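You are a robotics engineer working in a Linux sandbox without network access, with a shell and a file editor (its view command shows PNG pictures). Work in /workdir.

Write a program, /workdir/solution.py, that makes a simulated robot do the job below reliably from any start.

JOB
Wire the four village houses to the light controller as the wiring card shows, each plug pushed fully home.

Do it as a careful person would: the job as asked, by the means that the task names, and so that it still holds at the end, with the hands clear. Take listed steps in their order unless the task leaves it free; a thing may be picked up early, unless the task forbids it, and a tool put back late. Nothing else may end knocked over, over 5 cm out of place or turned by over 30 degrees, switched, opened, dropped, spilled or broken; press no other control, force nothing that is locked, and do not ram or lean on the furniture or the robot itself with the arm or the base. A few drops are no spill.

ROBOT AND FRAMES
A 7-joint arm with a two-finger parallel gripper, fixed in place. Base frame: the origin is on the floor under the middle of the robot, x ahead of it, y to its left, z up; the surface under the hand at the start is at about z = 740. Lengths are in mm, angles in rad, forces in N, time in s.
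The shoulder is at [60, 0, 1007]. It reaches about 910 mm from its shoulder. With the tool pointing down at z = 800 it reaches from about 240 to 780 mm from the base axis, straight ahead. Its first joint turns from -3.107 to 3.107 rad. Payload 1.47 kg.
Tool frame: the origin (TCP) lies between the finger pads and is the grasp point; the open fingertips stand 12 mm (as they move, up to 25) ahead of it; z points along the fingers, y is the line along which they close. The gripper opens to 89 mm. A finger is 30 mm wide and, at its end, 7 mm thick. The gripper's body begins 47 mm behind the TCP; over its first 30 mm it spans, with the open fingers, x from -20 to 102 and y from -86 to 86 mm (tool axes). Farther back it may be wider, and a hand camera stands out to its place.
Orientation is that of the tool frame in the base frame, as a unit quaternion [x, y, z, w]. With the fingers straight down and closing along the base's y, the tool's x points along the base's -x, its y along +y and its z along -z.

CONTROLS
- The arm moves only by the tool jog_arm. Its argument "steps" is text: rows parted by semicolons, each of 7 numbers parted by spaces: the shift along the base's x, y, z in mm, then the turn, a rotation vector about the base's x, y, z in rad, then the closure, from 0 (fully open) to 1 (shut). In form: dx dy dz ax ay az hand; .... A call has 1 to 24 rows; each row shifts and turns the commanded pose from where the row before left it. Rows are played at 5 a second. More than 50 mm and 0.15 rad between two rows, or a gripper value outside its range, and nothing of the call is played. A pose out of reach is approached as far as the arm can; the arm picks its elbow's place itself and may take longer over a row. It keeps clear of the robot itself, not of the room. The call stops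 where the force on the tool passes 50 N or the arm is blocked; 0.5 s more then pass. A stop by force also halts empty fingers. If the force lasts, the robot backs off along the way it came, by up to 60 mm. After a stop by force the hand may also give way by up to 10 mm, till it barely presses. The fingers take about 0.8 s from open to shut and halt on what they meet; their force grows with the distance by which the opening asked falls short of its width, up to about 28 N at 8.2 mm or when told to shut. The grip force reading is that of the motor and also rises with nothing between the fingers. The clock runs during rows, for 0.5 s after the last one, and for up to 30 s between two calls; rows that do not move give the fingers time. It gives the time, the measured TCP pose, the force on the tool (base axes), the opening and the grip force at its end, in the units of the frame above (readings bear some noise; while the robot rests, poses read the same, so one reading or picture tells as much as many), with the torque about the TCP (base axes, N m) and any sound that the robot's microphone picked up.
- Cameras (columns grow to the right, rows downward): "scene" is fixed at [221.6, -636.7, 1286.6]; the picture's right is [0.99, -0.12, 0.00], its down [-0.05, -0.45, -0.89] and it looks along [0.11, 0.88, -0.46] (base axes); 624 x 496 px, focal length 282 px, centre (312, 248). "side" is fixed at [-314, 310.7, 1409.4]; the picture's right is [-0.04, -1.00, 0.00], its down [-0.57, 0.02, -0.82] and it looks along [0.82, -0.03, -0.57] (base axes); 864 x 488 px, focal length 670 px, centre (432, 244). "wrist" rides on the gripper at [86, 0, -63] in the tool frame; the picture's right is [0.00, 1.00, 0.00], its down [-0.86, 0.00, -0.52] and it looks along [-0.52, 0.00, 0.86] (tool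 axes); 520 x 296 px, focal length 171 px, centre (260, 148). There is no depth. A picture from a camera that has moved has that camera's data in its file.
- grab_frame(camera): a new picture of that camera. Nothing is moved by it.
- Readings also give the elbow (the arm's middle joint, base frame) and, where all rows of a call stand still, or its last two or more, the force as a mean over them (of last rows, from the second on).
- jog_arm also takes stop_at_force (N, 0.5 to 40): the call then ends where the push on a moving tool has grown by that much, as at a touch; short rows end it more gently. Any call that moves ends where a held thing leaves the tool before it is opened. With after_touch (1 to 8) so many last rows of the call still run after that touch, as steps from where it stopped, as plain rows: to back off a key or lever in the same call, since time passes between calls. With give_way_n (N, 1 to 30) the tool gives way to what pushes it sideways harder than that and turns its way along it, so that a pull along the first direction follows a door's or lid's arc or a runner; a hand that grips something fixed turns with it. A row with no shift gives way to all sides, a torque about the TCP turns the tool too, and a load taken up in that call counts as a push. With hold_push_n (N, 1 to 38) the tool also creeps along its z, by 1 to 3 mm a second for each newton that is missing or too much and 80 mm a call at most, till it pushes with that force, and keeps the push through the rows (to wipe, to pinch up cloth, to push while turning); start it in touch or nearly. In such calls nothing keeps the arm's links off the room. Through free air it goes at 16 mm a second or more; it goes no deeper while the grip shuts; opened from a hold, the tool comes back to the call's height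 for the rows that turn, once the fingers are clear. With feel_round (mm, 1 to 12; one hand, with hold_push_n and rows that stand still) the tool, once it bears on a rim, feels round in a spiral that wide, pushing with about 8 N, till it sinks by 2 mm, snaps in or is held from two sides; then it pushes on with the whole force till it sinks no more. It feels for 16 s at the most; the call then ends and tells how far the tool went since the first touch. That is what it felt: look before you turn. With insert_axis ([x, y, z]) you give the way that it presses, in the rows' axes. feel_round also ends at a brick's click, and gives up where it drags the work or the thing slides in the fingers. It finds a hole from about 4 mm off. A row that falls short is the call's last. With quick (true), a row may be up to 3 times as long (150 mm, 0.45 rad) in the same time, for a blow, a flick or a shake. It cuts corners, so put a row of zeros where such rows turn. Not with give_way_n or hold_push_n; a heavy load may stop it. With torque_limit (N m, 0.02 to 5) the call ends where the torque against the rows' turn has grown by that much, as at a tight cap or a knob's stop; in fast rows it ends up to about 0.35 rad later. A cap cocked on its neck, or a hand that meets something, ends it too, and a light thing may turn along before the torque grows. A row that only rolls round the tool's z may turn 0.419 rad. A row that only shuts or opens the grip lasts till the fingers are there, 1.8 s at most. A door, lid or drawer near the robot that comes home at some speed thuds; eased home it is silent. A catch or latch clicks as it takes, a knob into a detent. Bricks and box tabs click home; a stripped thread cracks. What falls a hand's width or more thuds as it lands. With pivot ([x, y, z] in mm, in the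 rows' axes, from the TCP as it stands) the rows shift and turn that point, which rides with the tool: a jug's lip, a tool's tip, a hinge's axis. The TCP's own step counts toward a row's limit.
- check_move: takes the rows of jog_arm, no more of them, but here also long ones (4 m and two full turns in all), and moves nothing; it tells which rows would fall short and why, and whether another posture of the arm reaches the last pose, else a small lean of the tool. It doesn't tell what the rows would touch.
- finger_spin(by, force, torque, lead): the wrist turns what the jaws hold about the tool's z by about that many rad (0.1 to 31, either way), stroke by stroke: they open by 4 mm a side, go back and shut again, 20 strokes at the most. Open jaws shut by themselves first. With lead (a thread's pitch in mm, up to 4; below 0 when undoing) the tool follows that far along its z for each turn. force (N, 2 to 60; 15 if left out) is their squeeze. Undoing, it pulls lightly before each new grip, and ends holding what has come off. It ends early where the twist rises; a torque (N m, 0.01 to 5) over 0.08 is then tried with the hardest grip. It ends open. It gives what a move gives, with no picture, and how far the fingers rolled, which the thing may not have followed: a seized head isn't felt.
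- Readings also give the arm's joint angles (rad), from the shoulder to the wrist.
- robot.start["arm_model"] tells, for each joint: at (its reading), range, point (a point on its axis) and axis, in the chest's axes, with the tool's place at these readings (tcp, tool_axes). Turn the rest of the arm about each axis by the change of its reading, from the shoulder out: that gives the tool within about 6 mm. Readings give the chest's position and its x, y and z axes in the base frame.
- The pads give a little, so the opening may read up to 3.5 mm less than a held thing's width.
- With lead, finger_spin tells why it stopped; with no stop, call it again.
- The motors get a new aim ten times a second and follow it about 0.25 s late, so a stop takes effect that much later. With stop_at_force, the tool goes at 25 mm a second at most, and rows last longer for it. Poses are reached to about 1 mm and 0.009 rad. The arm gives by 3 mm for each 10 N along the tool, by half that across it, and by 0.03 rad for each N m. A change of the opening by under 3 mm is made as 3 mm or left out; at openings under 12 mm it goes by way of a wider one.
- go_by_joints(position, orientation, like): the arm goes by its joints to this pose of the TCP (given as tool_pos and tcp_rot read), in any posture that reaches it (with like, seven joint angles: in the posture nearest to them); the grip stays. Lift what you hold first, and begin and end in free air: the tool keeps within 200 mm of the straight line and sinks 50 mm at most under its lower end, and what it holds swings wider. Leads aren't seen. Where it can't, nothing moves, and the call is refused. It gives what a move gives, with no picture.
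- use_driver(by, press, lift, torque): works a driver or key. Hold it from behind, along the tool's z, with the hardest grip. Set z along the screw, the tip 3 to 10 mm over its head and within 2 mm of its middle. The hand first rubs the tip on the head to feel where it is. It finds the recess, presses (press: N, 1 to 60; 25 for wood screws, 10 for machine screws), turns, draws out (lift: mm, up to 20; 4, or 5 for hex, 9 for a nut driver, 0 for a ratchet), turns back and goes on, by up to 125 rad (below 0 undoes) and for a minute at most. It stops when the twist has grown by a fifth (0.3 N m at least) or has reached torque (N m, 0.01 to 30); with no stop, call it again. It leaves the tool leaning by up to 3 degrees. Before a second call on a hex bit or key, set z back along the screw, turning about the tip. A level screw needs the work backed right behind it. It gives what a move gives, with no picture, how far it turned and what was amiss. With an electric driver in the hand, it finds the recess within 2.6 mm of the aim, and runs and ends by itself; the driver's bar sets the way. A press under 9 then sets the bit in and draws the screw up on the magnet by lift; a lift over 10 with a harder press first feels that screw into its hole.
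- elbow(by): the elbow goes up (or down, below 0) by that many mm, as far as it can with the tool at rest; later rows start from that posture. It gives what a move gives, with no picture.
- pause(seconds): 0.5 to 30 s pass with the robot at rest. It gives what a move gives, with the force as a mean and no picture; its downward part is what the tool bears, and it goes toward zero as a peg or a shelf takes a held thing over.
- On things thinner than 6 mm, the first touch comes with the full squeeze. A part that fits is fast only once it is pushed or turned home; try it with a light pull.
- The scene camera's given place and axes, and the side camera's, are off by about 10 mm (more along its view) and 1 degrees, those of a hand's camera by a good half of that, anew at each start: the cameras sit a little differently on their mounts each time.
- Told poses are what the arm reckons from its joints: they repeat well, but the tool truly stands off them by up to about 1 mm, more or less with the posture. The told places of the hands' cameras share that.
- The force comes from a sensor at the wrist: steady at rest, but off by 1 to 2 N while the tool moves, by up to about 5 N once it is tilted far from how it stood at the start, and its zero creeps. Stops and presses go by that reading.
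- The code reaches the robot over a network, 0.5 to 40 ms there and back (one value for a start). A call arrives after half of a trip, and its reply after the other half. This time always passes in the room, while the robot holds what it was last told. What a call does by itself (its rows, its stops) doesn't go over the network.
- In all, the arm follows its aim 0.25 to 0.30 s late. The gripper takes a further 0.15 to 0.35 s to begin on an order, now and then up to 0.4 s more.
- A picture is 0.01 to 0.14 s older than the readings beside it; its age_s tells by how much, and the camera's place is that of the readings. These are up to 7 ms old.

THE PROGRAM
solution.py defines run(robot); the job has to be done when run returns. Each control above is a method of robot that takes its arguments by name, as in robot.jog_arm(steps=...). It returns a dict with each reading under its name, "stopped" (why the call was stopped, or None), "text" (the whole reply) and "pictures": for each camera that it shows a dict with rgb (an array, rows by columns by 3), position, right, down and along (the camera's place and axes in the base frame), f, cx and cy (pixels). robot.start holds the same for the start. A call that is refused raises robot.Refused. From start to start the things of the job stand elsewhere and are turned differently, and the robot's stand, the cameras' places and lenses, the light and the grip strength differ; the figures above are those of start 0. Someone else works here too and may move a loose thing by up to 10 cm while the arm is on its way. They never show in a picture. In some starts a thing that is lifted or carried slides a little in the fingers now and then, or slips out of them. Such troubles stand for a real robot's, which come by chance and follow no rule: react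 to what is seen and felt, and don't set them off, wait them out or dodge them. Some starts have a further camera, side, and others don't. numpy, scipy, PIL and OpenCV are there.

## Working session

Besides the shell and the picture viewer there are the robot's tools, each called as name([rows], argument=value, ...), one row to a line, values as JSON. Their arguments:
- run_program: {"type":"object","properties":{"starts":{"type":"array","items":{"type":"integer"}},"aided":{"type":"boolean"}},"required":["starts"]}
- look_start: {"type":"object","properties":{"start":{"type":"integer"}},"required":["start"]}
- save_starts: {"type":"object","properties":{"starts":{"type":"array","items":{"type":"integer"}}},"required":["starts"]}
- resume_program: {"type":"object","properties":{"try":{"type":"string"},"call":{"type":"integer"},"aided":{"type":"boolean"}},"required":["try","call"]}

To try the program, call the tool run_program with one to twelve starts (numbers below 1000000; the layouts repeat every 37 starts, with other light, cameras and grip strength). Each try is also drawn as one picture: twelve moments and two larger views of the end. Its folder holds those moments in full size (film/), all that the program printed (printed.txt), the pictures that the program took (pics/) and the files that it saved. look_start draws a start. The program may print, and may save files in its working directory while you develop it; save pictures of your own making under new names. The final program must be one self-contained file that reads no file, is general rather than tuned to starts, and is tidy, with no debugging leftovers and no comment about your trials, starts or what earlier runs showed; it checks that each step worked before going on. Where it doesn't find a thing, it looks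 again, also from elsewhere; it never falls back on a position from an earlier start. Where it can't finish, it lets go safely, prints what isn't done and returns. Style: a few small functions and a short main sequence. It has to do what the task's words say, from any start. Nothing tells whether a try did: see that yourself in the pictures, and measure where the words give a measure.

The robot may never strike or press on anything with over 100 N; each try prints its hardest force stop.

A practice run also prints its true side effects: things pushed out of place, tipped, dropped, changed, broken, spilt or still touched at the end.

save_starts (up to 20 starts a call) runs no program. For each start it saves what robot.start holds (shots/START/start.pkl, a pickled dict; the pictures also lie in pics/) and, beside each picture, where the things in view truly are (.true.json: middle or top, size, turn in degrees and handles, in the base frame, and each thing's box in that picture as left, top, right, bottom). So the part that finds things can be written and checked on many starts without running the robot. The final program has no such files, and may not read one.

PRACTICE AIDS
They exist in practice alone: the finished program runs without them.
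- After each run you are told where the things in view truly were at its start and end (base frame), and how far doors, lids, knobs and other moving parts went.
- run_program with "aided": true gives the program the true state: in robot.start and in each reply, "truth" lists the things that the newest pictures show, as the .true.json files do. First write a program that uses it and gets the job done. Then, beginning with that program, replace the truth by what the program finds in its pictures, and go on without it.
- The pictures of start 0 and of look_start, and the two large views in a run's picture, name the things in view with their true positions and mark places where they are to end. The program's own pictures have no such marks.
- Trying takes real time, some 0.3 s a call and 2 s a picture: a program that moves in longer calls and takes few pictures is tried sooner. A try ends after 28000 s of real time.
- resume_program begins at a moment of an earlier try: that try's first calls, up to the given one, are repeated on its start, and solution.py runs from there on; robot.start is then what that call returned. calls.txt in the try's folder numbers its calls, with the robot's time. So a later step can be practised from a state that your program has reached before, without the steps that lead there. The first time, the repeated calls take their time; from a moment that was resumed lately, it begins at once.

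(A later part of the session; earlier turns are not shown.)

resume_program(try="007_start0", call=82, aided=true)

```text
start 0: the program ran to its end; ended at 113 s after 28 calls; force stops 0; side effects: none; picture: runs/008_start0/film.png
truly, at the start (base frame, mm): white lead middle [332.0, 421.0, 742.0]; white plug middle [427.0, 300.0, 746.0], turned 46.0 degrees; white plug middle [457.0, 333.0, 746.0], turned 46.0 degrees; green lead middle [553.0, 145.0, 742.0]; green plug middle [401.0, 156.0, 746.0], turned 78.0 degrees; green plug middle [410.0, 199.0, 746.0], turned 78.0 degrees; red lead middle [252.0, 569.0, 742.0]; red plug middle [374.0, 475.0, 746.0], turned 49.0 degrees; red plug middle [377.0, 490.0, 746.0], turned 57.0 degrees; blue lead middle [643.0, 189.0, 743.0]; blue plug middle [498.0, 228.0, 746.0], turned 71.0 degrees; blue plug middle [512.0, 270.0, 746.0], turned 71.0 degrees
truly, at the end (base frame, mm): white lead middle [339.0, 381.0, 749.0]; white plug middle [483.0, 403.0, 780.0], turned 135.0 degrees; white plug middle [457.0, 333.0, 746.0], turned 45.0 degrees; green lead middle [553.0, 145.0, 742.0]; green plug middle [401.0, 156.0, 746.0], turned 78.0 degrees; green plug middle [410.0, 199.0, 746.0], turned 78.0 degrees; red lead middle [252.0, 569.0, 742.0]; red plug middle [374.0, 475.0, 746.0], turned 49.0 degrees; red plug middle [377.0, 490.0, 746.0], turned 57.0 degrees; blue lead middle [643.0, 189.0, 743.0]; blue plug middle [498.0, 228.0, 746.0], turned 71.0 degrees; blue plug middle [512.0, 270.0, 746.0], turned 71.0 degrees; wiring card middle [679.0, 567.0, 917.0], turned -42.0 degrees
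start tcp [-23.65 -25.    60.2 ] rot [-13.51  -1.6    1.2 ] F [ -0.78 -13.36  -0.6 ] [array([-23.37, -16.37,  41.  ])] None ['heard: snap']
0 tcp [-23.65 -24.57  60.2 ] rot [-15.36  -0.84   1.23] F [ -0.99 -13.44  -0.3 ] [array([-22.66, -15.66,  41.  ])] None []
1 tcp [-23.72 -23.79  60.2 ] rot [-17.97  -1.92   1.18] F [ -0.99 -16.12   0.9 ] [array([-23.37, -14.96,  41.  ])] None []
2 tcp [-23.79 -23.72  60.2 ] rot [-17.97  -1.92   1.18] F [ -0.78 -17.75   1.5 ] [array([-23.37, -14.96,  41.  ])] None []
3 tcp [-23.79 -23.72  60.2 ] rot [-17.97  -1.92   1.18] F [ -0.85 -17.82   1.4 ] [array([-23.37, -14.96,  41.  ])] None []
4 tcp [-23.72 -23.65  60.2 ] rot [-20.59  -3.     1.14] F [ -0.71 -21.07   2.9 ] [array([-23.37, -14.96,  41.  ])] None []
5 tcp [-23.79 -23.58  60.1 ] rot [-22.43  -2.24   1.17] F [  0.28 -23.19   3.7 ] [array([-23.37, -14.96,  41.  ])] None []
6 tcp [-23.72 -23.37  59.9 ] rot [-24.28  -1.47   1.2 ] F [ -0.28 -24.18   3.9 ] [array([-23.37, -14.96,  40.  ])] None []
7 tcp [-23.86 -23.09  59.5 ] rot [-25.05  -3.32   1.13] F [  0.57 -25.31   4.1 ] [array([-23.37, -14.96,  40.  ])] None []
8 tcp [-23.86 -23.09  59.5 ] rot [-25.05  -3.32   1.13] F [  0.71 -25.88   3.5 ] [array([-23.37, -14.96,  40.  ])] None []
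9 tcp [-23.86 -22.8   59.5 ] rot [-32.12  -4.72   1.07] F [  0.57 -28.99   4.5 ] [array([-23.37, -14.96,  40.  ])] None []
10 tcp [-23.86 -22.52  59.5 ] rot [-37.68  -2.5    3.01] F [  0.28 -31.68   5.7 ] [array([-23.37, -14.96,  40.  ])] None []
11 tcp [-23.94 -22.45  59.4 ] rot [-37.68  -2.5    3.01] F [  0.28 -31.54   5.5 ] [array([-23.37, -14.96,  40.  ])] None []
12 tcp [-23.86 -22.38  59.4 ] rot [-37.68  -2.5    3.01] F [  0.42 -32.1    5.8 ] [array([-23.37, -14.96,  40.  ])] None []
13 tcp [-23.86 -20.97  58.8 ] rot [-39.51  -1.66   1.2 ] F [ -0.35 -31.89   5.4 ] [array([-23.37, -14.96,  40.  ])] None []
back tcp [-23.86 -21.53  58.4 ] rot [-19.82  -1.15   1.22] F [-1.2  -8.41 -3.2 ] [array([-23.37, -14.96,  40.  ])] None []
open tcp [-23.86 -21.53  58.4 ] rot [-21.67  -0.39   1.25] F [ 0.   -0.14  0.  ] [array([-23.37, -14.96,  40.  ])] None []
end tcp [-23.3   34.05 110.3 ] rot [0.63 1.19 1.31] F [ 0.   -0.14 -0.1 ] [array([-23.37, -14.96,  40.  ])] None []
ik [ 0.87  0.36  0.    1.99  0.    0.79 -1.49] 2.696251276019245e-10
ik [ 0.62  0.37  0.    1.97  0.    0.8  -1.74] 2.8247396169339905e-10
```

```bash
cd /workdir; cat > tmp/find.py <<'E'
import numpy as np, pickle, cv2, json, glob, time
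np.set_printoptions(precision=1,suppress=True,linewidth=200)
def classes(rgb):
    im=cv2.GaussianBlur(rgb.astype(np.float32),(0,0),.8)+1
    r,g,b=im[...,0],im[...,1],im[...,2]; v=im.max(2); s=1-im.min(2)/v
    return dict(red=(g<.5*r)&(b<.5*r),blue=b>1.4*r,yellow=(b<.35*r)&(g>.58*r),dark=(v<95)&(s<.35),pale=(v>95)&(s<.24),wood=(s>.24)&(s<.52)&(r>g)&(g>b)&(g>.72*r))
def grid(us,ns,hs): return np.array([(u,n,h) for u in us for n in ns for h in hs],float)
MODEL=[('red',np.r_[grid([-310,-246],[40],[72,108]),grid([-290,-266],[40],[120])]),
       ('yellow',np.r_[grid([131,195],[40],[72,108]),grid([151,175],[40],[120])]),
       ('blue',np.r_[grid([246,310],[40],[72,108]),grid([266,290],[40],[120])]),
       ('dark',grid([-92,-46,0,46,92],[0],[10,56])),('dark',grid([-92,-46,0,46,92],[6,60],[66])),
       ('pale',grid([-320,-240,-200,-120],[0],[12,52])),('pale',grid([320,240,200,120],[0],[12,52])),
       ('wood',grid([-300,-180,-60,60,180,300],[-8],[0]))]
def score(pics,C,P):
    c,s=np.cos(P[:,2:]),np.sin(P[:,2:]); tot=0
    for name,M in MODEL:
        X=np.stack([P[:,:1]+c*M[:,0]-s*M[:,1],P[:,1:2]+s*M[:,0]+c*M[:,1],740+0*c+M[:,2]],-1).astype(np.float32)
        for p,k in zip(pics,C):
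            q=(X-p['position'])@np.c_[p['right'],p['down'],p['along']]
            z=np.maximum(q[...,2],1); x=(q[...,0]/z*p['f']+p['cx']).astype(int); y=(q[...,1]/z*p['f']+p['cy']).astype(int)
            H,W=k[name].shape; ok=(x>=0)&(x<W)&(y>=0)&(y<H)
            tot=tot+(k[name][y.clip(0,H-1),x.clip(0,W-1)]&ok).mean(1)
    return tot/len(MODEL)/len(pics)
def find(pics):
    C=[classes(p['rgb']) for p in pics]
    r,az,t=np.meshgrid(np.arange(450,850,16),np.arange(-1.2,1.7,.03),np.arange(-.8,.81,.08))
    P=np.c_[(r*np.cos(az)).ravel(),(r*np.sin(az)).ravel(),(az+t-np.pi/2).ravel()]
    S=score(pics,C,P); rng=np.random.default_rng(0)
    for sc in (1,.5,.25):
        top=P[np.argsort(-S)[:60]]; P=(top[:,None]+rng.normal(size=(60,60,3))*[10*sc,10*sc,.04*sc]).reshape(-1,3); S=score(pics,C,P)
    return P[np.argsort(-S)[:30]].mean(0),S.max()
if __name__=='__main__':
  out={}
  for s in range(37):
    d=pickle.load(open(f'shots/{s}/start.pkl','rb')); res={}
    t=time.time()
    for k in ('side','wrist'): res[k]=find([d['pictures'][k]])
    P=max(res.values(),key=lambda x:x[1])[0]; out[s]=P
    B=np.array([[np.cos(P[2]),np.sin(P[2])],[-np.sin(P[2]),np.cos(P[2])]])
    th={}
    for f in glob.glob(f'shots/{s}/pics/*.true.json'):
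        for t_ in json.load(open(f))['things']:
            if 'plug' in t_['name']: th[(t_['name'][0],tuple(t_['centre']))]=B@(np.array(t_['centre'][:2])-P[:2])
    print(s,[(np.r_[p[:2],p[2]*57.3].round().astype(int).tolist(),round(float(sc),2)) for p,sc in res.values()],'base',(B@-P[:2]).round(),' '.join('%s(%d,%d)'%(k[0],*v) for k,v in sorted(th.items())))
  pickle.dump(out,open('tmp/rows.pkl','wb'))
E
time python3 tmp/find.py
```

```text
0 [([484, 385, -45], 0.97), ([514, 389, -46], 0.87)] base [ -67. -615.] b(121,-100) b(101,-61) g(104,-220) g(80,-183) r(-141,-14) r(-149,-2) w(20,-100) w(18,-55)
1 [([580, 393, -46], 0.85), ([593, 400, -44], 0.79)] base [-125. -689.] b(98,-96) b(74,-59) g(156,-217) g(136,-178) r(-115,-77) r(-100,-37) w(-109,-238) w(-111,-194)
2 [([546, 290, -46], 0.65), ([546, 295, -46], 0.64)] base [-174. -593.] b(154,-52) b(144,-9) g(21,-245) g(0,-207) r(-110,-111) r(-131,-73) w(-104,-248) w(-115,-207)
3 [([544, -178, -90], 1.0), ([538, -179, -91], 0.77)] base [-174. -545.] b(111,-107) b(121,-63) g(179,-245) g(155,-204) r(-69,-174) r(-43,-138) w(-152,-274) w(-136,-233)
4 [([437, 389, -47], 0.72), ([440, 400, -45], 0.81)] base [ -28. -594.] b(121,-98) b(105,-57) g(97,-238) g(88,-195) r(-116,-112) r(-100,-70) w(5,-199) w(3,-156)
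5 [([553, -115, -90], 0.96), ([532, -126, -91], 0.87)] base [-114. -553.] b(108,-100) b(87,-61) g(40,-282) g(23,-241) r(-25,-185) r(-48,-147) w(-174,-219) w(-157,-179)
6 [([546, 369, -46], 0.78), ([535, 359, -46], 0.92)] base [-119. -633.] b(137,-118) b(141,-75) g(15,-125) g(15,-80) r(-161,-110) r(-164,-66) w(-29,-249) w(-25,-206)
7 [([532, 360, -45], 0.96), ([531, 374, -42], 0.62)] base [-123. -631.] b(147,-77) b(129,-36) g(123,-209) g(126,-165) r(-65,-96) r(-42,-58) w(-147,-256) w(-170,-218)
8 [([471, 367, -45], 0.69), ([459, 364, -45], 0.55)] base [ -69. -593.] b(116,-147) b(122,-103) g(126,-248) g(127,-204) r(-149,-66) r(-140,-23) w(0,-140) w(-3,-97)
9 [([509, 334, -45], 0.94), ([501, 327, -46], 0.82)] base [-119. -597.] b(119,-94) b(102,-53) g(70,-270) g(52,-230) r(-144,-59) r(-117,-28) w(-177,-209) w(-180,-166)
10 [([493, 486, -45], 1.0), ([507, 461, -45], 0.96)] base [ -10. -692.] b(114,-79) b(101,-38) g(108,-257) g(104,-214) r(-79,-98) r(-73,-54) w(-159,-211) w(-165,-168)
11 [([577, 394, -46], 0.87), ([579, 384, -45], 0.76)] base [-122. -688.] b(53,-58) b(72,-18) g(113,-271) g(106,-228) r(-24,-90) r(-46,-53) w(-124,-241) w(-121,-209)
12 [([475, 419, -45], 0.83), ([472, 423, -46], 0.88)] base [ -28. -633.] b(151,-105) b(123,-70) g(98,-216) g(122,-179) r(-111,-112) r(-111,-68) w(-118,-274) w(-124,-230)
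13 [([590, 355, -45], 0.88), ([619, 360, -45], 0.62)] base [-168. -668.] b(41,-163) b(50,-120) g(-8,-232) g(-31,-194) r(-94,-96) r(-67,-60) w(-170,-195) w(-154,-154)
14 [([538, 366, -45], 0.86), ([548, 350, -45], 0.76)] base [-120. -640.] b(57,-196) b(37,-157) g(142,-241) g(145,-197) r(-94,-92) r(-119,-56) w(-62,-230) w(-86,-193)
15 [([560, 328, -46], 0.67), ([579, 325, -44], 0.92)] base [-189. -637.] b(61,-72) b(88,-36) g(87,-251) g(100,-208) r(-5,-72) r(-9,-28) w(-48,-220) w(-74,-183)
16 [([574, 402, -46], 0.88), ([583, 400, -45], 0.57)] base [-110. -693.] b(188,-65) b(166,-28) g(36,-266) g(53,-226) r(-61,-133) r(-52,-89) w(-33,-245) w(-54,-206)
17 [([524, -183, -89], 0.84), ([531, -184, -90], 0.92)] base [-180. -533.] b(216,-66) b(191,-30) g(99,-262) g(92,-218) r(-94,-142) r(-98,-98) w(0,-235) w(-10,-193)
18 [([564, 355, -46], 0.68), ([556, 368, -45], 0.83)] base [-131. -654.] b(64,-154) b(65,-110) g(154,-235) g(148,-191) r(-28,-81) r(-26,-37) w(-104,-242) w(-82,-203)
19 [([540, 386, -44], 0.73), ([537, 349, -45], 0.88)] base [-130. -628.] b(123,-43) b(133,-2) g(156,-147) g(160,-104) r(-35,-80) r(-36,-35) w(-74,-228) w(-83,-185)
20 [([467, 353, -45], 0.98), ([479, 372, -46], 0.59)] base [ -79. -580.] b(40,-126) b(32,-82) g(-7,-251) g(-18,-208) r(-95,-156) r(-112,-115) w(-176,-227) w(-171,-182)
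21 [([571, 399, -45], 0.97), ([585, 408, -45], 0.74)] base [-123. -686.] b(23,-124) b(5,-84) g(145,-243) g(162,-203) r(-136,-144) r(-112,-107) w(-112,-262) w(-85,-226)
22 [([579, 247, -45], 0.97), ([640, 204, -62], 0.53)] base [-236. -584.] b(168,-111) b(148,-72) g(139,-229) g(136,-186) r(-115,-66) r(-91,-29) w(-174,-240) w(-147,-206)
23 [([507, 318, -45], 0.99), ([502, 316, -45], 0.78)] base [-137. -583.] b(81,-143) b(99,-108) g(92,-277) g(80,-228) r(-22,-46) r(-3,-6) w(-14,-186) w(-6,-143)
24 [([606, 283, -45], 0.87), ([605, 298, -45], 0.94)] base [-212. -640.] b(147,-130) b(168,-90) g(21,-113) g(30,-70) r(-188,-61) r(-188,-17) w(-16,-240) w(-3,-198)
25 [([511, 313, -45], 0.77), ([515, 329, -44], 0.66)] base [-141. -582.] b(174,-44) b(184,-2) g(100,-242) g(114,-200) r(-56,-174) r(-79,-138) w(-139,-281) w(-131,-214)
26 [([549, 387, -44], 0.97), ([591, 397, -45], 0.73)] base [-126. -660.] b(85,-112) b(102,-71) g(214,-224) g(194,-183) r(-10,-54) r(-23,-23) w(24,-204) w(26,-159)
27 [([546, -80, -89], 0.81), ([530, -78, -90], 0.88)] base [ -81. -529.] b(85,-156) b(104,-116) g(198,-206) g(195,-162) r(-186,-110) r(-165,-70) w(-37,-218) w(-18,-177)
28 [([540, -173, -91], 0.92), ([546, -186, -93], 0.81)] base [-164. -543.] b(143,-94) b(162,-55) g(160,-249) g(166,-206) r(-132,-53) r(-121,-11) w(-5,-199) w(7,-156)
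29 [([227, 547, -1], 0.89), ([235, 535, 0], 0.65)] base [-222. -549.] b(69,-65) b(81,-22) g(174,-250) g(178,-206) r(-3,-169) r(23,-134) w(-124,-287) w(-118,-244)
30 [([485, 352, -45], 0.98), ([468, 352, -46], 0.7)] base [ -92. -592.] b(85,-58) b(89,-15) g(-1,-160) g(-25,-123) r(-166,-83) r(-122,-107) w(-163,-276) w(-158,-232)
31 [([552, 294, -47], 0.87), ([544, 287, -45], 0.71)] base [-165. -603.] b(80,-81) b(58,-43) g(180,-255) g(162,-214) r(-62,-87) r(-45,-48) w(-5,-233) w(15,-196)
32 [([588, 330, -45], 1.0), ([583, 324, -45], 0.9)] base [-180. -650.] b(144,-92) b(129,-51) g(154,-268) g(158,-224) r(-102,-86) r(-109,-43) w(3,-155) w(2,-111)
33 [([498, 401, -46], 0.91), ([509, 396, -46], 0.84)] base [ -61. -637.] b(148,-98) b(153,-54) g(133,-267) g(122,-225) r(-194,-59) r(-220,-24) w(30,-266) w(23,-222)
34 [([531, 427, -45], 0.88), ([546, 434, -45], 0.94)] base [ -78. -693.] b(139,-77) b(132,-34) g(127,-257) g(128,-213) r(-36,-69) r(-49,-28) w(-24,-170) w(-27,-126)
35 [([550, 258, -47], 0.81), ([536, 284, -45], 0.94)] base [-180. -580.] b(-3,-79) b(0,-34) g(11,-207) g(-6,-165) r(-94,-54) r(-87,-10) w(-115,-214) w(-122,-171)
36 [([530, -83, -91], 0.97), ([536, -77, -90], 0.88)] base [ -78. -531.] b(67,-170) b(44,-132) g(179,-192) g(171,-149) r(-15,-71) r(-2,-29) w(-43,-211) w(-60,-170)
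real	0m12.809s
user	0m11.765s
sys	0m1.058s
```

```bash
cd /workdir; df -h . | tail -1; cat > dev/p1_head.py <<'E'
"""Wire the village houses to the light controller as the wiring card shows.

Places are in the row's frame (mm): its origin is on the table under the middle of the controller's
face, u runs along the row to the right, n into the row (the leads lie at n < 0), h is up.
A heading is the direction in the (u, n) plane in which a held plug's pin points.
"""
from collections import namedtuple
from itertools import permutations

import cv2
import numpy as np
from scipy.optimize import least_squares
from scipy.spatial.transform import Rotation

U, N, UP = np.eye(3)
TABLE_Z = 740.0

# The village
HOUSES = {"barn": -278.0, "church": -163.0, "school": 163.0, "mill": 278.0}
OUTLETS = {1: -69.0, 2: -23.0, 3: 23.0, 4: 69.0}
SOCKETS = sorted([*HOUSES.values(), *OUTLETS.values()])
SOCKET_H = 40.5
ROW_BOXES = [((-336, 0, 0), (336, 140, 68)), ((-336, 28, 0), (-105, 140, 157)), ((105, 28, 0), (336, 140, 157)),
             ((-180, 28, 0), (-146, 65, 226)), ((-320, 130, 0), (320, 400, 360))]

# The leads
COLOURS = ("blue", "red", "white", "green")
PLUG_H = 6.4         # height of a lying plug's axis
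PIN_TIP = 23.0       # from the plug's middle to the tip of its pin
SEATED = -15.0       # n of the middle of a plug that is home

# The hand
LEAN = 0.09          # leans the hand's body away from the roofs
GRIP_BACK = 7.5      # the pads' middle holds a plug this far behind its middle
PAD_Z = 19.5         # a held plug's axis lies this far ahead of the TCP
TIPS_Z = 24.5
LANE_N, LANE_H = -135.0, 105.0   # from here outward and upward the hand can turn freely
FULL_OPENING = 88.9


class Stuck(Exception):
    """A step did not work out; the hand has to be freed and the table looked at again."""


def unit(angle):
    return np.array([np.cos(angle), np.sin(angle), 0.0])


def wrap(angle):
    return (angle + np.pi) % (2 * np.pi) - np.pi


def turn(rotvec):
    return cv2.Rodrigues(np.asarray(rotvec, float))[0]


def turn_between(a, b):
    return Rotation.from_matrix(b @ a.T).as_rotvec()


def attitude(heading, lean=0.0):
    """Tool axes with the fingers down, the camera behind the heading and the tips leaning ahead."""
    z = unit(heading) * np.sin(lean) - UP * np.cos(lean)
    x = -unit(heading) * np.cos(lean) - UP * np.sin(lean)
    return np.c_[x, np.cross(z, x), z]


def row_frame(pose):
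    """Origin and axes of the row's frame in the base frame, from its x, y and yaw."""
    return np.array([pose[0], pose[1], TABLE_Z]), turn(UP * pose[2])

E
cat > dev/p2_arm.py <<'E'

# ---------------------------------------------------------------- moving the arm

class Kinematics:
    """The arm's model. The last joint ends just where the pin points away from the robot,
    so postures are chosen here: the elbow swings aside as far as that joint needs."""

    def __init__(self, start):
        model, chest = start["arm_model"], np.array(start["chest position"])
        self.zero, self.limits = np.array(model["at"]), np.array(model["range"])
        self.points, self.axes = np.array(model["point"]) + chest, np.array(model["axis"])
        self.tcp, self.tool = np.array(model["tcp"]) + chest, np.array(model["tool_axes"]).T

    def forward(self, q):
        """TCP, tool axes and Jacobian at these joint angles."""
        rot, shift, points, axes = np.eye(3), np.zeros(3), [], []
        for point, axis, angle in zip(self.points, self.axes, q - self.zero):
            points.append(rot @ point + shift)
            axes.append(rot @ axis)
            rot = rot @ turn(axis * angle)
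            shift = points[-1] - rot @ point
        tcp = rot @ self.tcp + shift
        return tcp, rot @ self.tool, np.c_[np.cross(axes, tcp - points), 300 * np.array(axes)].T

    def solve(self, p, rot, seed, near=False):
        """Joint angles for a pose and their cost; with near, the posture nearest to the seed."""
        rest, weight = (seed, np.full(7, 0.3)) if near else (np.zeros(7), np.array([0, 0, 0.3, 0, 0.3, 0, 0]))
        q, (low, high) = np.array(seed, float), self.limits.T
        for _ in range(40):
            tcp, tool, jacobian = self.forward(q)
            miss = np.r_[p - tcp, 300 * turn_between(tool, rot)]
            over = np.clip(q, low + 0.45, high - 0.45) - q
            stiff = (0.0 if near else 2.5) * (over != 0)
            wanted = np.r_[miss, weight * (rest - q), stiff * over]
            step = np.linalg.lstsq(np.r_[jacobian, np.diag(weight), np.diag(stiff), 0.2 * np.eye(7)],
                                   np.r_[wanted, np.zeros(7)], rcond=None)[0]
            if np.abs(step).max() < 2e-4:
                break
            q = np.clip(q + step * min(1.0, 0.3 / np.abs(step).max()), low + 0.09, high - 0.09)
        return q, (wanted @ wanted if np.linalg.norm(miss) < 1.0 else np.inf)

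    def postures(self, p, rot):
        """(cost, joint angles) of the postures that reach a pose: one for each way round of the last joint."""
        azimuth = np.arctan2(*(p - self.points[0])[1::-1])
        last = wrap(azimuth - np.arctan2(rot[1, 0], rot[0, 0]))
        found = []
        for angle in (last, last - 2 * np.pi * np.sign(last)):
            if abs(angle) < 3.8:
                swing = -np.sign(angle) * np.clip(1.5 * (abs(angle) - 2.6), 0, 1.2)
                q, cost = self.solve(p, rot, [azimuth - swing, 0.6, swing, 1.9, -swing, 0.8, np.clip(angle, -2.7, 2.7)])
                if cost < np.inf:
                    found.append((cost, q))
        return found


class Arm:
    """Moves the tool to poses given in the row's frame and keeps the newest readings."""

    def __init__(self, robot):
        self.robot, self.model, self.reply = robot, Kinematics(robot.start), robot.start
        self.origin, self.axes = row_frame([0, 0, 0])
        self.aim, self.opening = self.base_pose(), FULL_OPENING

    def base_pose(self):
        return np.array(self.reply["tool_pos"]), Rotation.from_quat(self.reply["tcp_rot"]).as_matrix()

    def to_base(self, p, rot):
        return self.origin + self.axes @ p, self.axes @ rot

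    p = property(lambda self: (self.base_pose()[0] - self.origin) @ self.axes)
    rot = property(lambda self: self.axes.T @ self.base_pose()[1])
    target = property(lambda self: (self.aim[0] - self.origin) @ self.axes)
    target_rot = property(lambda self: self.axes.T @ self.aim[1])
    force = property(lambda self: np.array(self.reply["ft_force"]) @ self.axes)
    joints = property(lambda self: np.array(self.reply["joint angles"]))
    width = property(lambda self: self.reply["grip_width"])

    def rows(self, shift, twist, count, **options):
        row = " ".join(f"{v:.4f}" for v in [*shift, *twist, 1 - self.opening / FULL_OPENING])
        self.reply = self.robot.jog_arm(steps=";".join([row] * count), **options)

    def grip(self, opening):
        self.opening = opening
        self.rows(np.zeros(3), np.zeros(3), 3)

    def line(self, p, rot=None, step=35.0, **options):
        """Goes straight to a pose. Returns False if the move was stopped or fell short."""
        goal = self.to_base(np.asarray(p, float), self.target_rot if rot is None else rot)
        shift, twist = goal[0] - self.aim[0], turn_between(self.aim[1], goal[1])
        count = int(max(np.linalg.norm(shift) / step, np.linalg.norm(twist) / 0.12)) + 1
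        for done in range(0, count, 24):
            self.rows(shift / count, twist / count, min(24, count - done), **options)
            if self.reply["stopped"] or "out of reach" in self.reply["text"]:
                self.aim = self.base_pose()
                return False
        self.aim = goal
        return True

    def move(self, p, rot=None, **options):
        if not self.line(p, rot, **options):
            raise Stuck("a move was stopped: %s" % (self.reply["stopped"] or "out of reach"))

    def settle(self, p, rot=None, within=0.5):
        """Goes to a pose in free air and corrects what the readings show to be off."""
        rot = self.target_rot if rot is None else rot
        self.move(p, rot)
        for _ in range(3):
            if np.linalg.norm(self.p - p) < within and np.linalg.norm(turn_between(self.rot, rot)) < 0.012:
                break
            self.aim = self.base_pose()
            self.move(p, rot)

    def posture(self, p, rot, last=None, stiff=0.1):
        """The best posture for a pose, with the last joint near the given angle; None if out of reach."""
        last = self.joints[6] if last is None else last
        found = self.model.postures(*self.to_base(np.asarray(p, float), rot))
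        return min(found, key=lambda f: f[0] + stiff * abs(f[1][6] - last))[1] if found else None

    def swing(self, q, bow=25.0):
        """Goes to a posture by the joints, in stages that bow little from the straight line."""
        start = self.joints
        (p0, _, _), (p1, rot1, _), (middle, rot, _) = (self.model.forward(x) for x in (start, q, (start + q) / 2))
        if np.linalg.norm(middle - (p0 + p1) / 2) > bow:
            half, cost = self.model.solve((p0 + p1) / 2, rot, (start + q) / 2, near=True)
            if cost < np.inf:
                self.swing(half, 1.2 * bow)
                return self.swing(q, 1.2 * bow)
        try:
            self.reply = self.robot.go_by_joints(position=p1.tolist(), like=q.tolist(),
                                                 orientation=Rotation.from_matrix(rot1).as_quat().tolist())
        except self.robot.Refused as why:
            raise Stuck(f"a move was refused: {why}")
        self.aim = self.base_pose() if self.reply["stopped"] else (p1, rot1)
        if self.reply["stopped"]:
            raise Stuck(f"a move was stopped: {self.reply['stopped']}")

    def to_lane(self):
        """Rises, then draws back from the row."""
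        if self.target[2] < LANE_H - 1:
            self.move(np.r_[self.target[:2], LANE_H])
        if self.target[1] > LANE_N + 1:
            self.line(lane(self.target))

    def travel(self, p, rot, last=None, stiff=0.1):
        """Takes the empty hand to a pose above the leads, turning only where it is clear of the row."""
        q = self.posture(p, rot, last, stiff)
        if q is None:
            raise Stuck("a pose is out of reach")
        self.to_lane()
        gate, cost = self.model.solve(*self.to_base(lane(p), rot), q)
        self.swing(gate if cost < np.inf else q)
        if np.linalg.norm(lane(p) - p) > 1:
            self.move(np.r_[p[:2], max(p[2], LANE_H)], rot)
            self.move(p, rot)


def lane(p):
    return np.array([p[0], min(p[1], LANE_N), max(p[2], LANE_H)])

E
cat > dev/p3_eye.py <<'E'

# ---------------------------------------------------------------- the hand camera and the row

View = namedtuple("View", "rgb position axes f centre")
CLEAR_ROWS = 166     # the picture's rows above the fingertips


class Eye:
    """The hand camera. Its mounting error (6 numbers) and the row's pose (3) are fitted together."""

    def __init__(self, arm):
        self.arm, self.fit, self.sightings = arm, np.zeros(9), []
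        p, rot = arm.base_pose()
        self.mount = rot.T @ (arm.robot.start["pictures"]["wrist"]["position"] - p)

    def look(self):
        picture = self.arm.robot.grab_frame(camera="wrist")["pictures"]["wrist"]
        p, rot = self.arm.base_pose()
        return View(picture["rgb"], p + rot @ self.mount, np.c_[picture["right"], picture["down"], picture["along"]],
                    picture["f"], np.array([picture["cx"], picture["cy"]]) - 0.5)

    def camera(self, view, fit=None):
        """The camera's place and axes in the row's frame."""
        fit = self.fit if fit is None else fit
        origin, axes = row_frame(fit[6:])
        return (view.position + view.axes @ fit[:3] - origin) @ axes, axes.T @ view.axes @ turn(fit[3:6])

    def project(self, view, points, fit=None):
        position, axes = self.camera(view, fit)
        rays = (points - position) @ axes
        return rays[..., :2] / np.maximum(rays[..., 2:], 1.0) * view.f + view.centre

    def sample(self, view, points):
        """The picture's colours at a grid of points (black outside of it)."""
        pixels = self.project(view, points).astype(np.float32)
        return cv2.remap(view.rgb, pixels, None, cv2.INTER_CUBIC).astype(np.float32)

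    def find_socket(self, view, u, window):
        """Where a socket's middle shows on the row's face, or None: a pale ring on the controller, else a hole."""
        ring, cell = u in OUTLETS.values(), 0.5
        half = 11.5 if ring else 7.0
        span = np.arange(-half, half + cell, cell)
        radius = np.hypot(*np.meshgrid(span, span))
        pattern = cv2.GaussianBlur(((radius > 3.3) & (radius < (9.3 if ring else 99))).astype(np.float32), (0, 0), 1.6)
        span = np.arange(-half - window, half + window + cell, cell)
        points = np.array([u, 0, SOCKET_H]) + span[None, :, None] * U + span[:, None, None] * UP
        pixels = self.project(view, points[[0, 0, -1, -1], [0, -1, 0, -1]])
        size = np.sqrt(cv2.contourArea(cv2.convexHull(pixels.astype(np.float32)))) / (span[-1] - span[0])
        if (pixels < 0).any() or (pixels > 2 * view.centre).any() or size < 0.36:
            return None
        match = cv2.matchTemplate(self.sample(view, points).mean(2), pattern, cv2.TM_CCOEFF_NORMED)
        i, j = np.unravel_index(match.argmax(), match.shape)
        if match[i, j] < (0.85 if ring else 0.75) or min(i, j) == 0 or max(i, j) == len(match) - 1:
            return None
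        shift = np.array([j + peak(match[i, j - 1:j + 2]), 0, i + peak(match[i - 1:i + 2, j])]) * cell
        return np.array([u - window, 0, SOCKET_H - window]) + shift

    def calibrate(self, view, window):
        """Adds the sockets that a view shows to the fit. Returns their number."""
        seen = [(u, self.find_socket(view, u, window)) for u in SOCKETS]
        seen = [(u, point) for u, point in seen if point is not None]
        if len(seen) < 3:
            return 0
        self.sightings.append((view, np.array([[u, 0, SOCKET_H] for u, _ in seen]),
                               self.project(view, np.array([point for _, point in seen]))))

        def misfit(fit):
            errors = [(self.project(v, points, fit) - pixels).ravel() for v, points, pixels in self.sightings]
            return np.concatenate(errors + [fit[:3] / 20, fit[3:6] / 0.04])

        self.fit = least_squares(misfit, self.fit, loss="soft_l1", f_scale=0.4, x_scale=[1] * 3 + [0.003] * 3 + [1, 1, 0.003]).x
        self.arm.origin, self.arm.axes = row_frame(self.fit[6:])
        return len(seen)


def peak(three):
    """Offset of a parabola's top from the middle of three values."""
    return (three[0] - three[2]) / (2 * (three[0] - 2 * three[1] + three[2]) - 1e-9)


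def lattice(us, ns, hs):
    return np.array([(u, n, h) for u in us for n in ns for h in hs], float)


def gable(u):
    return np.r_[lattice([u - 32, u + 32], [40], [72, 108]), lattice([u - 12, u + 12], [40], [120])]


ROW_LOOKS = [("red", gable(HOUSES["barn"])), ("yellow", gable(HOUSES["school"])), ("blue", gable(HOUSES["mill"])),
             ("dark", lattice(range(-92, 93, 46), [0], [10, 56])), ("dark", lattice(range(-92, 93, 46), [6, 60], [66])),
             ("pale", lattice([-320, -240, -200, -120], [0], [12, 52])),
             ("pale", lattice([320, 240, 200, 120], [0], [12, 52])), ("table", lattice(range(-300, 301, 120), [-8], [0]))]


def paint_classes(rgb):
    image = cv2.GaussianBlur(rgb.astype(np.float32), (0, 0), 0.8) + 1
    (r, g, b), value = image.transpose(2, 0, 1), image.max(2)
    tint = 1 - image.min(2) / value
    return {"red": (g < 0.5 * r) & (b < 0.5 * r), "blue": b > 1.4 * r, "yellow": (b < 0.35 * r) & (g > 0.58 * r),
            "dark": (value < 95) & (tint < 0.35), "pale": (value > 95) & (tint < 0.24),
            "table": (tint > 0.24) & (tint < 0.52) & (r > g) & (g > b) & (g > 0.72 * r)}


def spot_row(view):
    """The row's x, y and yaw that best explain a view's colours, and the share that they explain."""
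    classes = {name: np.pad(mask, 1) for name, mask in paint_classes(view.rgb).items()}

    def score(poses):
        cos, sin, total = np.cos(poses[:, 2:]), np.sin(poses[:, 2:]), 0
        for name, points in ROW_LOOKS:
            u, n, h = points.T
            world = np.stack(np.broadcast_arrays(poses[:, :1] + cos * u - sin * n, poses[:, 1:2] + sin * u + cos * n,
                                                 TABLE_Z + h), -1)
            rays = (world - view.position) @ view.axes
            pixels = (rays[..., :2] / np.maximum(rays[..., 2:], 1) * view.f + view.centre + 1.5).astype(int)
            pixels = pixels.clip(0, np.array(classes[name].shape[::-1]) - 1)
            total = total + classes[name][pixels[..., 1], pixels[..., 0]].mean(1)
        return total / len(ROW_LOOKS)

    ahead = np.arctan2(view.axes[1, 2], view.axes[0, 2])
    distance, azimuth, skew = (x.ravel() for x in np.meshgrid(
        np.arange(420, 880, 16), ahead + np.arange(-1.1, 1.1, 0.025), np.arange(-0.8, 0.81, 0.07)))
    poses = np.c_[distance * np.cos(azimuth), distance * np.sin(azimuth), azimuth + skew - np.pi / 2]
    scores, dice = score(poses), np.random.default_rng(0)
    for spread in (1.0, 0.5, 0.25):
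        best = poses[np.argsort(-scores)[:60]]
        poses = (best[:, None] + dice.normal(size=(60, 60, 3)) * spread * np.array([10, 10, 0.04])).reshape(-1, 3)
        scores = score(poses)
    return poses[np.argsort(-scores)[:30]].mean(0), scores.max()


def find_row(arm, eye):
    """Looks round from high up until the row is in view, then measures it and the camera from near by."""
    start = np.arctan2(arm.p[1], arm.p[0])
    for offset in (0.0, 0.7, -0.7, 1.3, -1.3):
        arm.origin, arm.axes = row_frame([0, 0, 0])
        heading = np.clip(start + offset, -1.6, 1.9)
        side = np.sign(arm.joints[6])
        q = arm.posture(390 * unit(heading - 0.45 * side) + 320 * UP, attitude(heading, 0.15))
        if q is None:
            continue
        arm.swing(q, bow=60)
        pose, share = spot_row(eye.look())
        if share > 0.55 and measure_row(arm, eye, pose):
            return
    raise Stuck("the row of houses was not found")


def measure_row(arm, eye, pose):
    eye.fit, eye.sightings = np.r_[np.zeros(6), pose], []
    arm.origin, arm.axes = row_frame(pose)
    side = np.sign(arm.joints[6])
    q = arm.posture([40 * side, -190, 270], attitude(np.pi / 2 + 0.35 * side, 0.3))
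    if q is None:
        return False
    arm.swing(q, bow=60)
    view = eye.look()
    eye.fit[6:], share = spot_row(view)
    if share < 0.6 or not eye.calibrate(view, 14):
        return False
    views = 0
    for u, h, skew in ((0, 150, 0.3), (130, 110, 0.9), (-130, 110, -0.9), (0, 110, -0.3)):
        arm.travel(np.array([u * side, LANE_N, h]), attitude(np.pi / 2 + skew * side, 0.1))
        views += eye.calibrate(eye.look(), 9) > 0
    return views >= 3

E
cat > dev/p9_data.py <<'E'

def view_from(arm, eye, camera, lean=-0.3):
    heading = np.pi if arm.joints[6] > 0 else 0.0
    rot = attitude(heading, lean)
    p = np.asarray(camera, float) - rot @ eye.mount
    arm.travel(p, rot)
    return eye.look()

def run(robot):
    arm = Arm(robot); eye = Eye(arm)
    find_row(arm, eye)
    print('fit', np.round(eye.fit * [1,1,1,1e3,1e3,1e3,1,1,57.296], 2))
    for v, pts, px in eye.sightings:
        print(len(pts), np.round((eye.project(v, pts) - px).T, 1).tolist())
    views = [view_from(arm, eye, [u, -150, 270]) for u in (-250, 0, 250)]
    views += [view_from(arm, eye, [u, n, 195]) for u, n in ((120, -70), (120, -230), (-110, -230), (-110, -70))]
    arm.travel(np.array([0, -135, 280.]), attitude(np.pi / 2, 0.9))
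    card = eye.look()
    import pickle
    pickle.dump(dict(fit=eye.fit, views=[tuple(v) for v in views], card=tuple(card), sight=[(tuple(v),a,b) for v,a,b in eye.sightings], truth=robot.truths), open('data.pkl', 'wb'))
E
cat > dev/rec.py <<'E'
"""Development wrapper: records calls and the truth, and hides the truth from the program."""
import pickle, time, traceback
class Rec:
    def __init__(s,robot):
        s._r=robot; s.Refused=robot.Refused; s.log=[]; s.truths=[]; s.truth=robot.start.get('truth')
        s.start={k:v for k,v in robot.start.items() if k!='truth'}; s.t0=time.time()
    def __getattr__(s,name):
        f=getattr(s._r,name)
        def call(**kw):
            try: r=f(**kw)
            except s.Refused as e:
                s.log.append((name,kw,str(e))); raise
            if 'truth' in r:
                s.truth=r['truth']
                if name=='grab_frame': s.truths.append(r['truth'])
            s.log.append((name,kw,{k:v for k,v in r.items() if k!='pictures'}))
            return {k:v for k,v in r.items() if k!='truth'}
        return call
    def save(s):
        pickle.dump(s.log,open('calls.pkl','wb')); print('real s',round(time.time()-s.t0),'calls',len(s.log))
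E
cat > solution.py <<'E'
import sys; sys.path.insert(0,'/workdir/dev')
from rec import Rec
import core
def run(robot):
    r=Rec(robot)
    try: core.run(r)
    finally: r.save()
E
cat dev/p1_head.py dev/p2_arm.py dev/p3_eye.py dev/p9_data.py > dev/core.py
cat > tmp/iktest.py <<'E'
import sys; sys.path.insert(0,'dev')
from core import *
import pickle,time
np.set_printoptions(precision=2,suppress=True,linewidth=200)
rows=pickle.load(open('tmp/rows.pkl','rb'))
class R: pass
t=time.time()
for s in range(37):
    r=R(); r.start=pickle.load(open(f'shots/{s}/start.pkl','rb')); a=Arm(r); a.origin,a.axes=row_frame(rows[s]); out=[]
    for u in SOCKETS:
        f=a.model.postures(*a.to_base(np.array([u,-20,60]),attitude(np.pi/2,LEAN)))
        out.append('/'.join('%+.2f'%q[6] for c,q in sorted(f,key=lambda f:f[1][6])).ljust(11))
    print(s,*out)
print(time.time()-t)
E
python3 tmp/iktest.py
```

```text
/dev/vda        252G  1.7G   80G   3% /
0 -2.61       -2.63/+2.71 -2.64/+2.65 -2.64/+2.64 -2.66/+2.64 -2.67/+2.63 +2.62       +2.60      
1 -2.62       -2.64/+2.70 -2.67/+2.66 -2.69/+2.65 -2.73/+2.64 +2.63       +2.62       +2.59      
2 -2.62/+2.70 -2.64/+2.65 -2.66/+2.63 -2.67/+2.63 -2.71/+2.62 +2.62       +2.59       +2.44      
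3 -2.63/+2.66 -2.64/+2.64 -2.66/+2.63 -2.69/+2.62 -2.75/+2.61 +2.60       +2.46       +2.32      
4 -2.60       -2.62/+2.75 -2.63/+2.66 -2.64/+2.65 -2.64/+2.64 -2.65/+2.64 -2.71/+2.62 +2.61      
5 -2.62/+2.70 -2.64/+2.64 -2.64/+2.64 -2.65/+2.63 -2.68/+2.63 -2.73/+2.62 +2.56       +2.40      
6 -2.62       -2.63/+2.68 -2.65/+2.65 -2.66/+2.64 -2.68/+2.63 -2.73/+2.63 +2.61       +2.55      
7 -2.62       -2.63/+2.67 -2.65/+2.64 -2.66/+2.64 -2.69/+2.63 -2.73/+2.62 +2.61       +2.54      
8 -2.61       -2.62/+2.69 -2.64/+2.65 -2.64/+2.64 -2.65/+2.64 -2.67/+2.63 +2.62       +2.58      
9 -2.62       -2.63/+2.66 -2.64/+2.64 -2.65/+2.64 -2.67/+2.63 -2.71/+2.62 +2.61       +2.51      
10 -2.61       -2.62       -2.64/+2.73 -2.65/+2.69 -2.66/+2.67 -2.68/+2.65 -2.77/+2.63 +2.62      
11 -2.62       -2.64/+2.71 -2.66/+2.66 -2.69/+2.65 -2.73/+2.64 +2.63       +2.62       +2.60      
12 -2.61       -2.62       -2.63/+2.67 -2.64/+2.66 -2.65/+2.65 -2.66/+2.64 -2.73/+2.62 +2.61      
13 -2.63/+2.77 -2.65/+2.67 -2.68/+2.64 -2.71/+2.63 -2.77/+2.63 +2.62       +2.61       +2.53      
14 -2.62       -2.63/+2.68 -2.65/+2.65 -2.66/+2.64 -2.69/+2.63 -2.74/+2.63 +2.61       +2.56      
15 -2.63/+2.72 -2.64/+2.65 -2.67/+2.63 -2.71/+2.63 -2.77/+2.62 +2.62       +2.61       +2.48      
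16 -2.62       -2.64/+2.72 -2.66/+2.66 -2.68/+2.65 -2.72/+2.64 -2.78/+2.63 +2.62       +2.61      
17 -2.63/+2.65 -2.64/+2.64 -2.66/+2.63 -2.69/+2.62 +2.61       +2.58       +2.43       +2.30      
18 -2.62       -2.64/+2.68 -2.66/+2.65 -2.67/+2.64 -2.71/+2.63 -2.76/+2.63 +2.61       +2.56      
19 -2.62       -2.63/+2.67 -2.65/+2.64 -2.66/+2.64 -2.69/+2.63 -2.74/+2.62 +2.61       +2.53      
20 -2.61       -2.63/+2.68 -2.64/+2.65 -2.64/+2.64 -2.65/+2.63 -2.67/+2.63 +2.61       +2.55      
21 -2.62       -2.64/+2.70 -2.66/+2.66 -2.69/+2.65 -2.73/+2.64 +2.63       +2.62       +2.59      
22 -2.63/+2.66 -2.65/+2.64 -2.68/+2.63 -2.73/+2.62 +2.61       +2.61       +2.50       +2.37      
23 -2.62/+2.75 -2.63/+2.65 -2.65/+2.64 -2.66/+2.63 -2.68/+2.63 -2.72/+2.62 +2.61       +2.48      
24 -2.63/+2.69 -2.65/+2.65 -2.69/+2.63 -2.74/+2.63 +2.62       +2.61       +2.58       +2.45      
25 -2.62/+2.74 -2.63/+2.65 -2.65/+2.64 -2.66/+2.63 -2.68/+2.63 -2.73/+2.62 +2.61       +2.47      
26 -2.62       -2.64/+2.69 -2.66/+2.65 -2.67/+2.64 -2.71/+2.63 -2.76/+2.63 +2.61       +2.57      
27 -2.61/+2.74 -2.63/+2.65 -2.64/+2.64 -2.64/+2.64 -2.65/+2.63 -2.68/+2.62 +2.58       +2.41      
28 -2.63/+2.66 -2.64/+2.64 -2.65/+2.63 -2.68/+2.62 -2.73/+2.61 +2.61       +2.47       +2.33      
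29 -2.63/+2.79 -2.64/+2.64 -2.67/+2.63 -2.70/+2.62 -2.76/+2.62 +2.61       +2.55       +2.41      
30 -2.61       -2.63/+2.68 -2.64/+2.65 -2.65/+2.64 -2.66/+2.63 -2.68/+2.63 +2.61       +2.54      
31 -2.62/+2.72 -2.64/+2.65 -2.65/+2.64 -2.67/+2.63 -2.71/+2.62 +2.62       +2.61       +2.46      
32 -2.63/+2.74 -2.64/+2.66 -2.67/+2.64 -2.71/+2.63 -2.77/+2.62 +2.62       +2.61       +2.50      
33 -2.61       -2.63/+2.73 -2.64/+2.66 -2.65/+2.65 -2.66/+2.64 -2.68/+2.63 +2.62       +2.61      
34 -2.62       -2.63/+2.77 -2.65/+2.68 -2.67/+2.66 -2.69/+2.65 -2.73/+2.64 +2.62       +2.61      
35 -2.62/+2.69 -2.64/+2.65 -2.65/+2.63 -2.67/+2.63 -2.71/+2.62 +2.61       +2.57       +2.42      
36 -2.61       -2.63/+2.65 -2.64/+2.64 -2.64/+2.64 -2.65/+2.63 -2.68/+2.62 +2.59       +2.41      
1.8500380516052246
```

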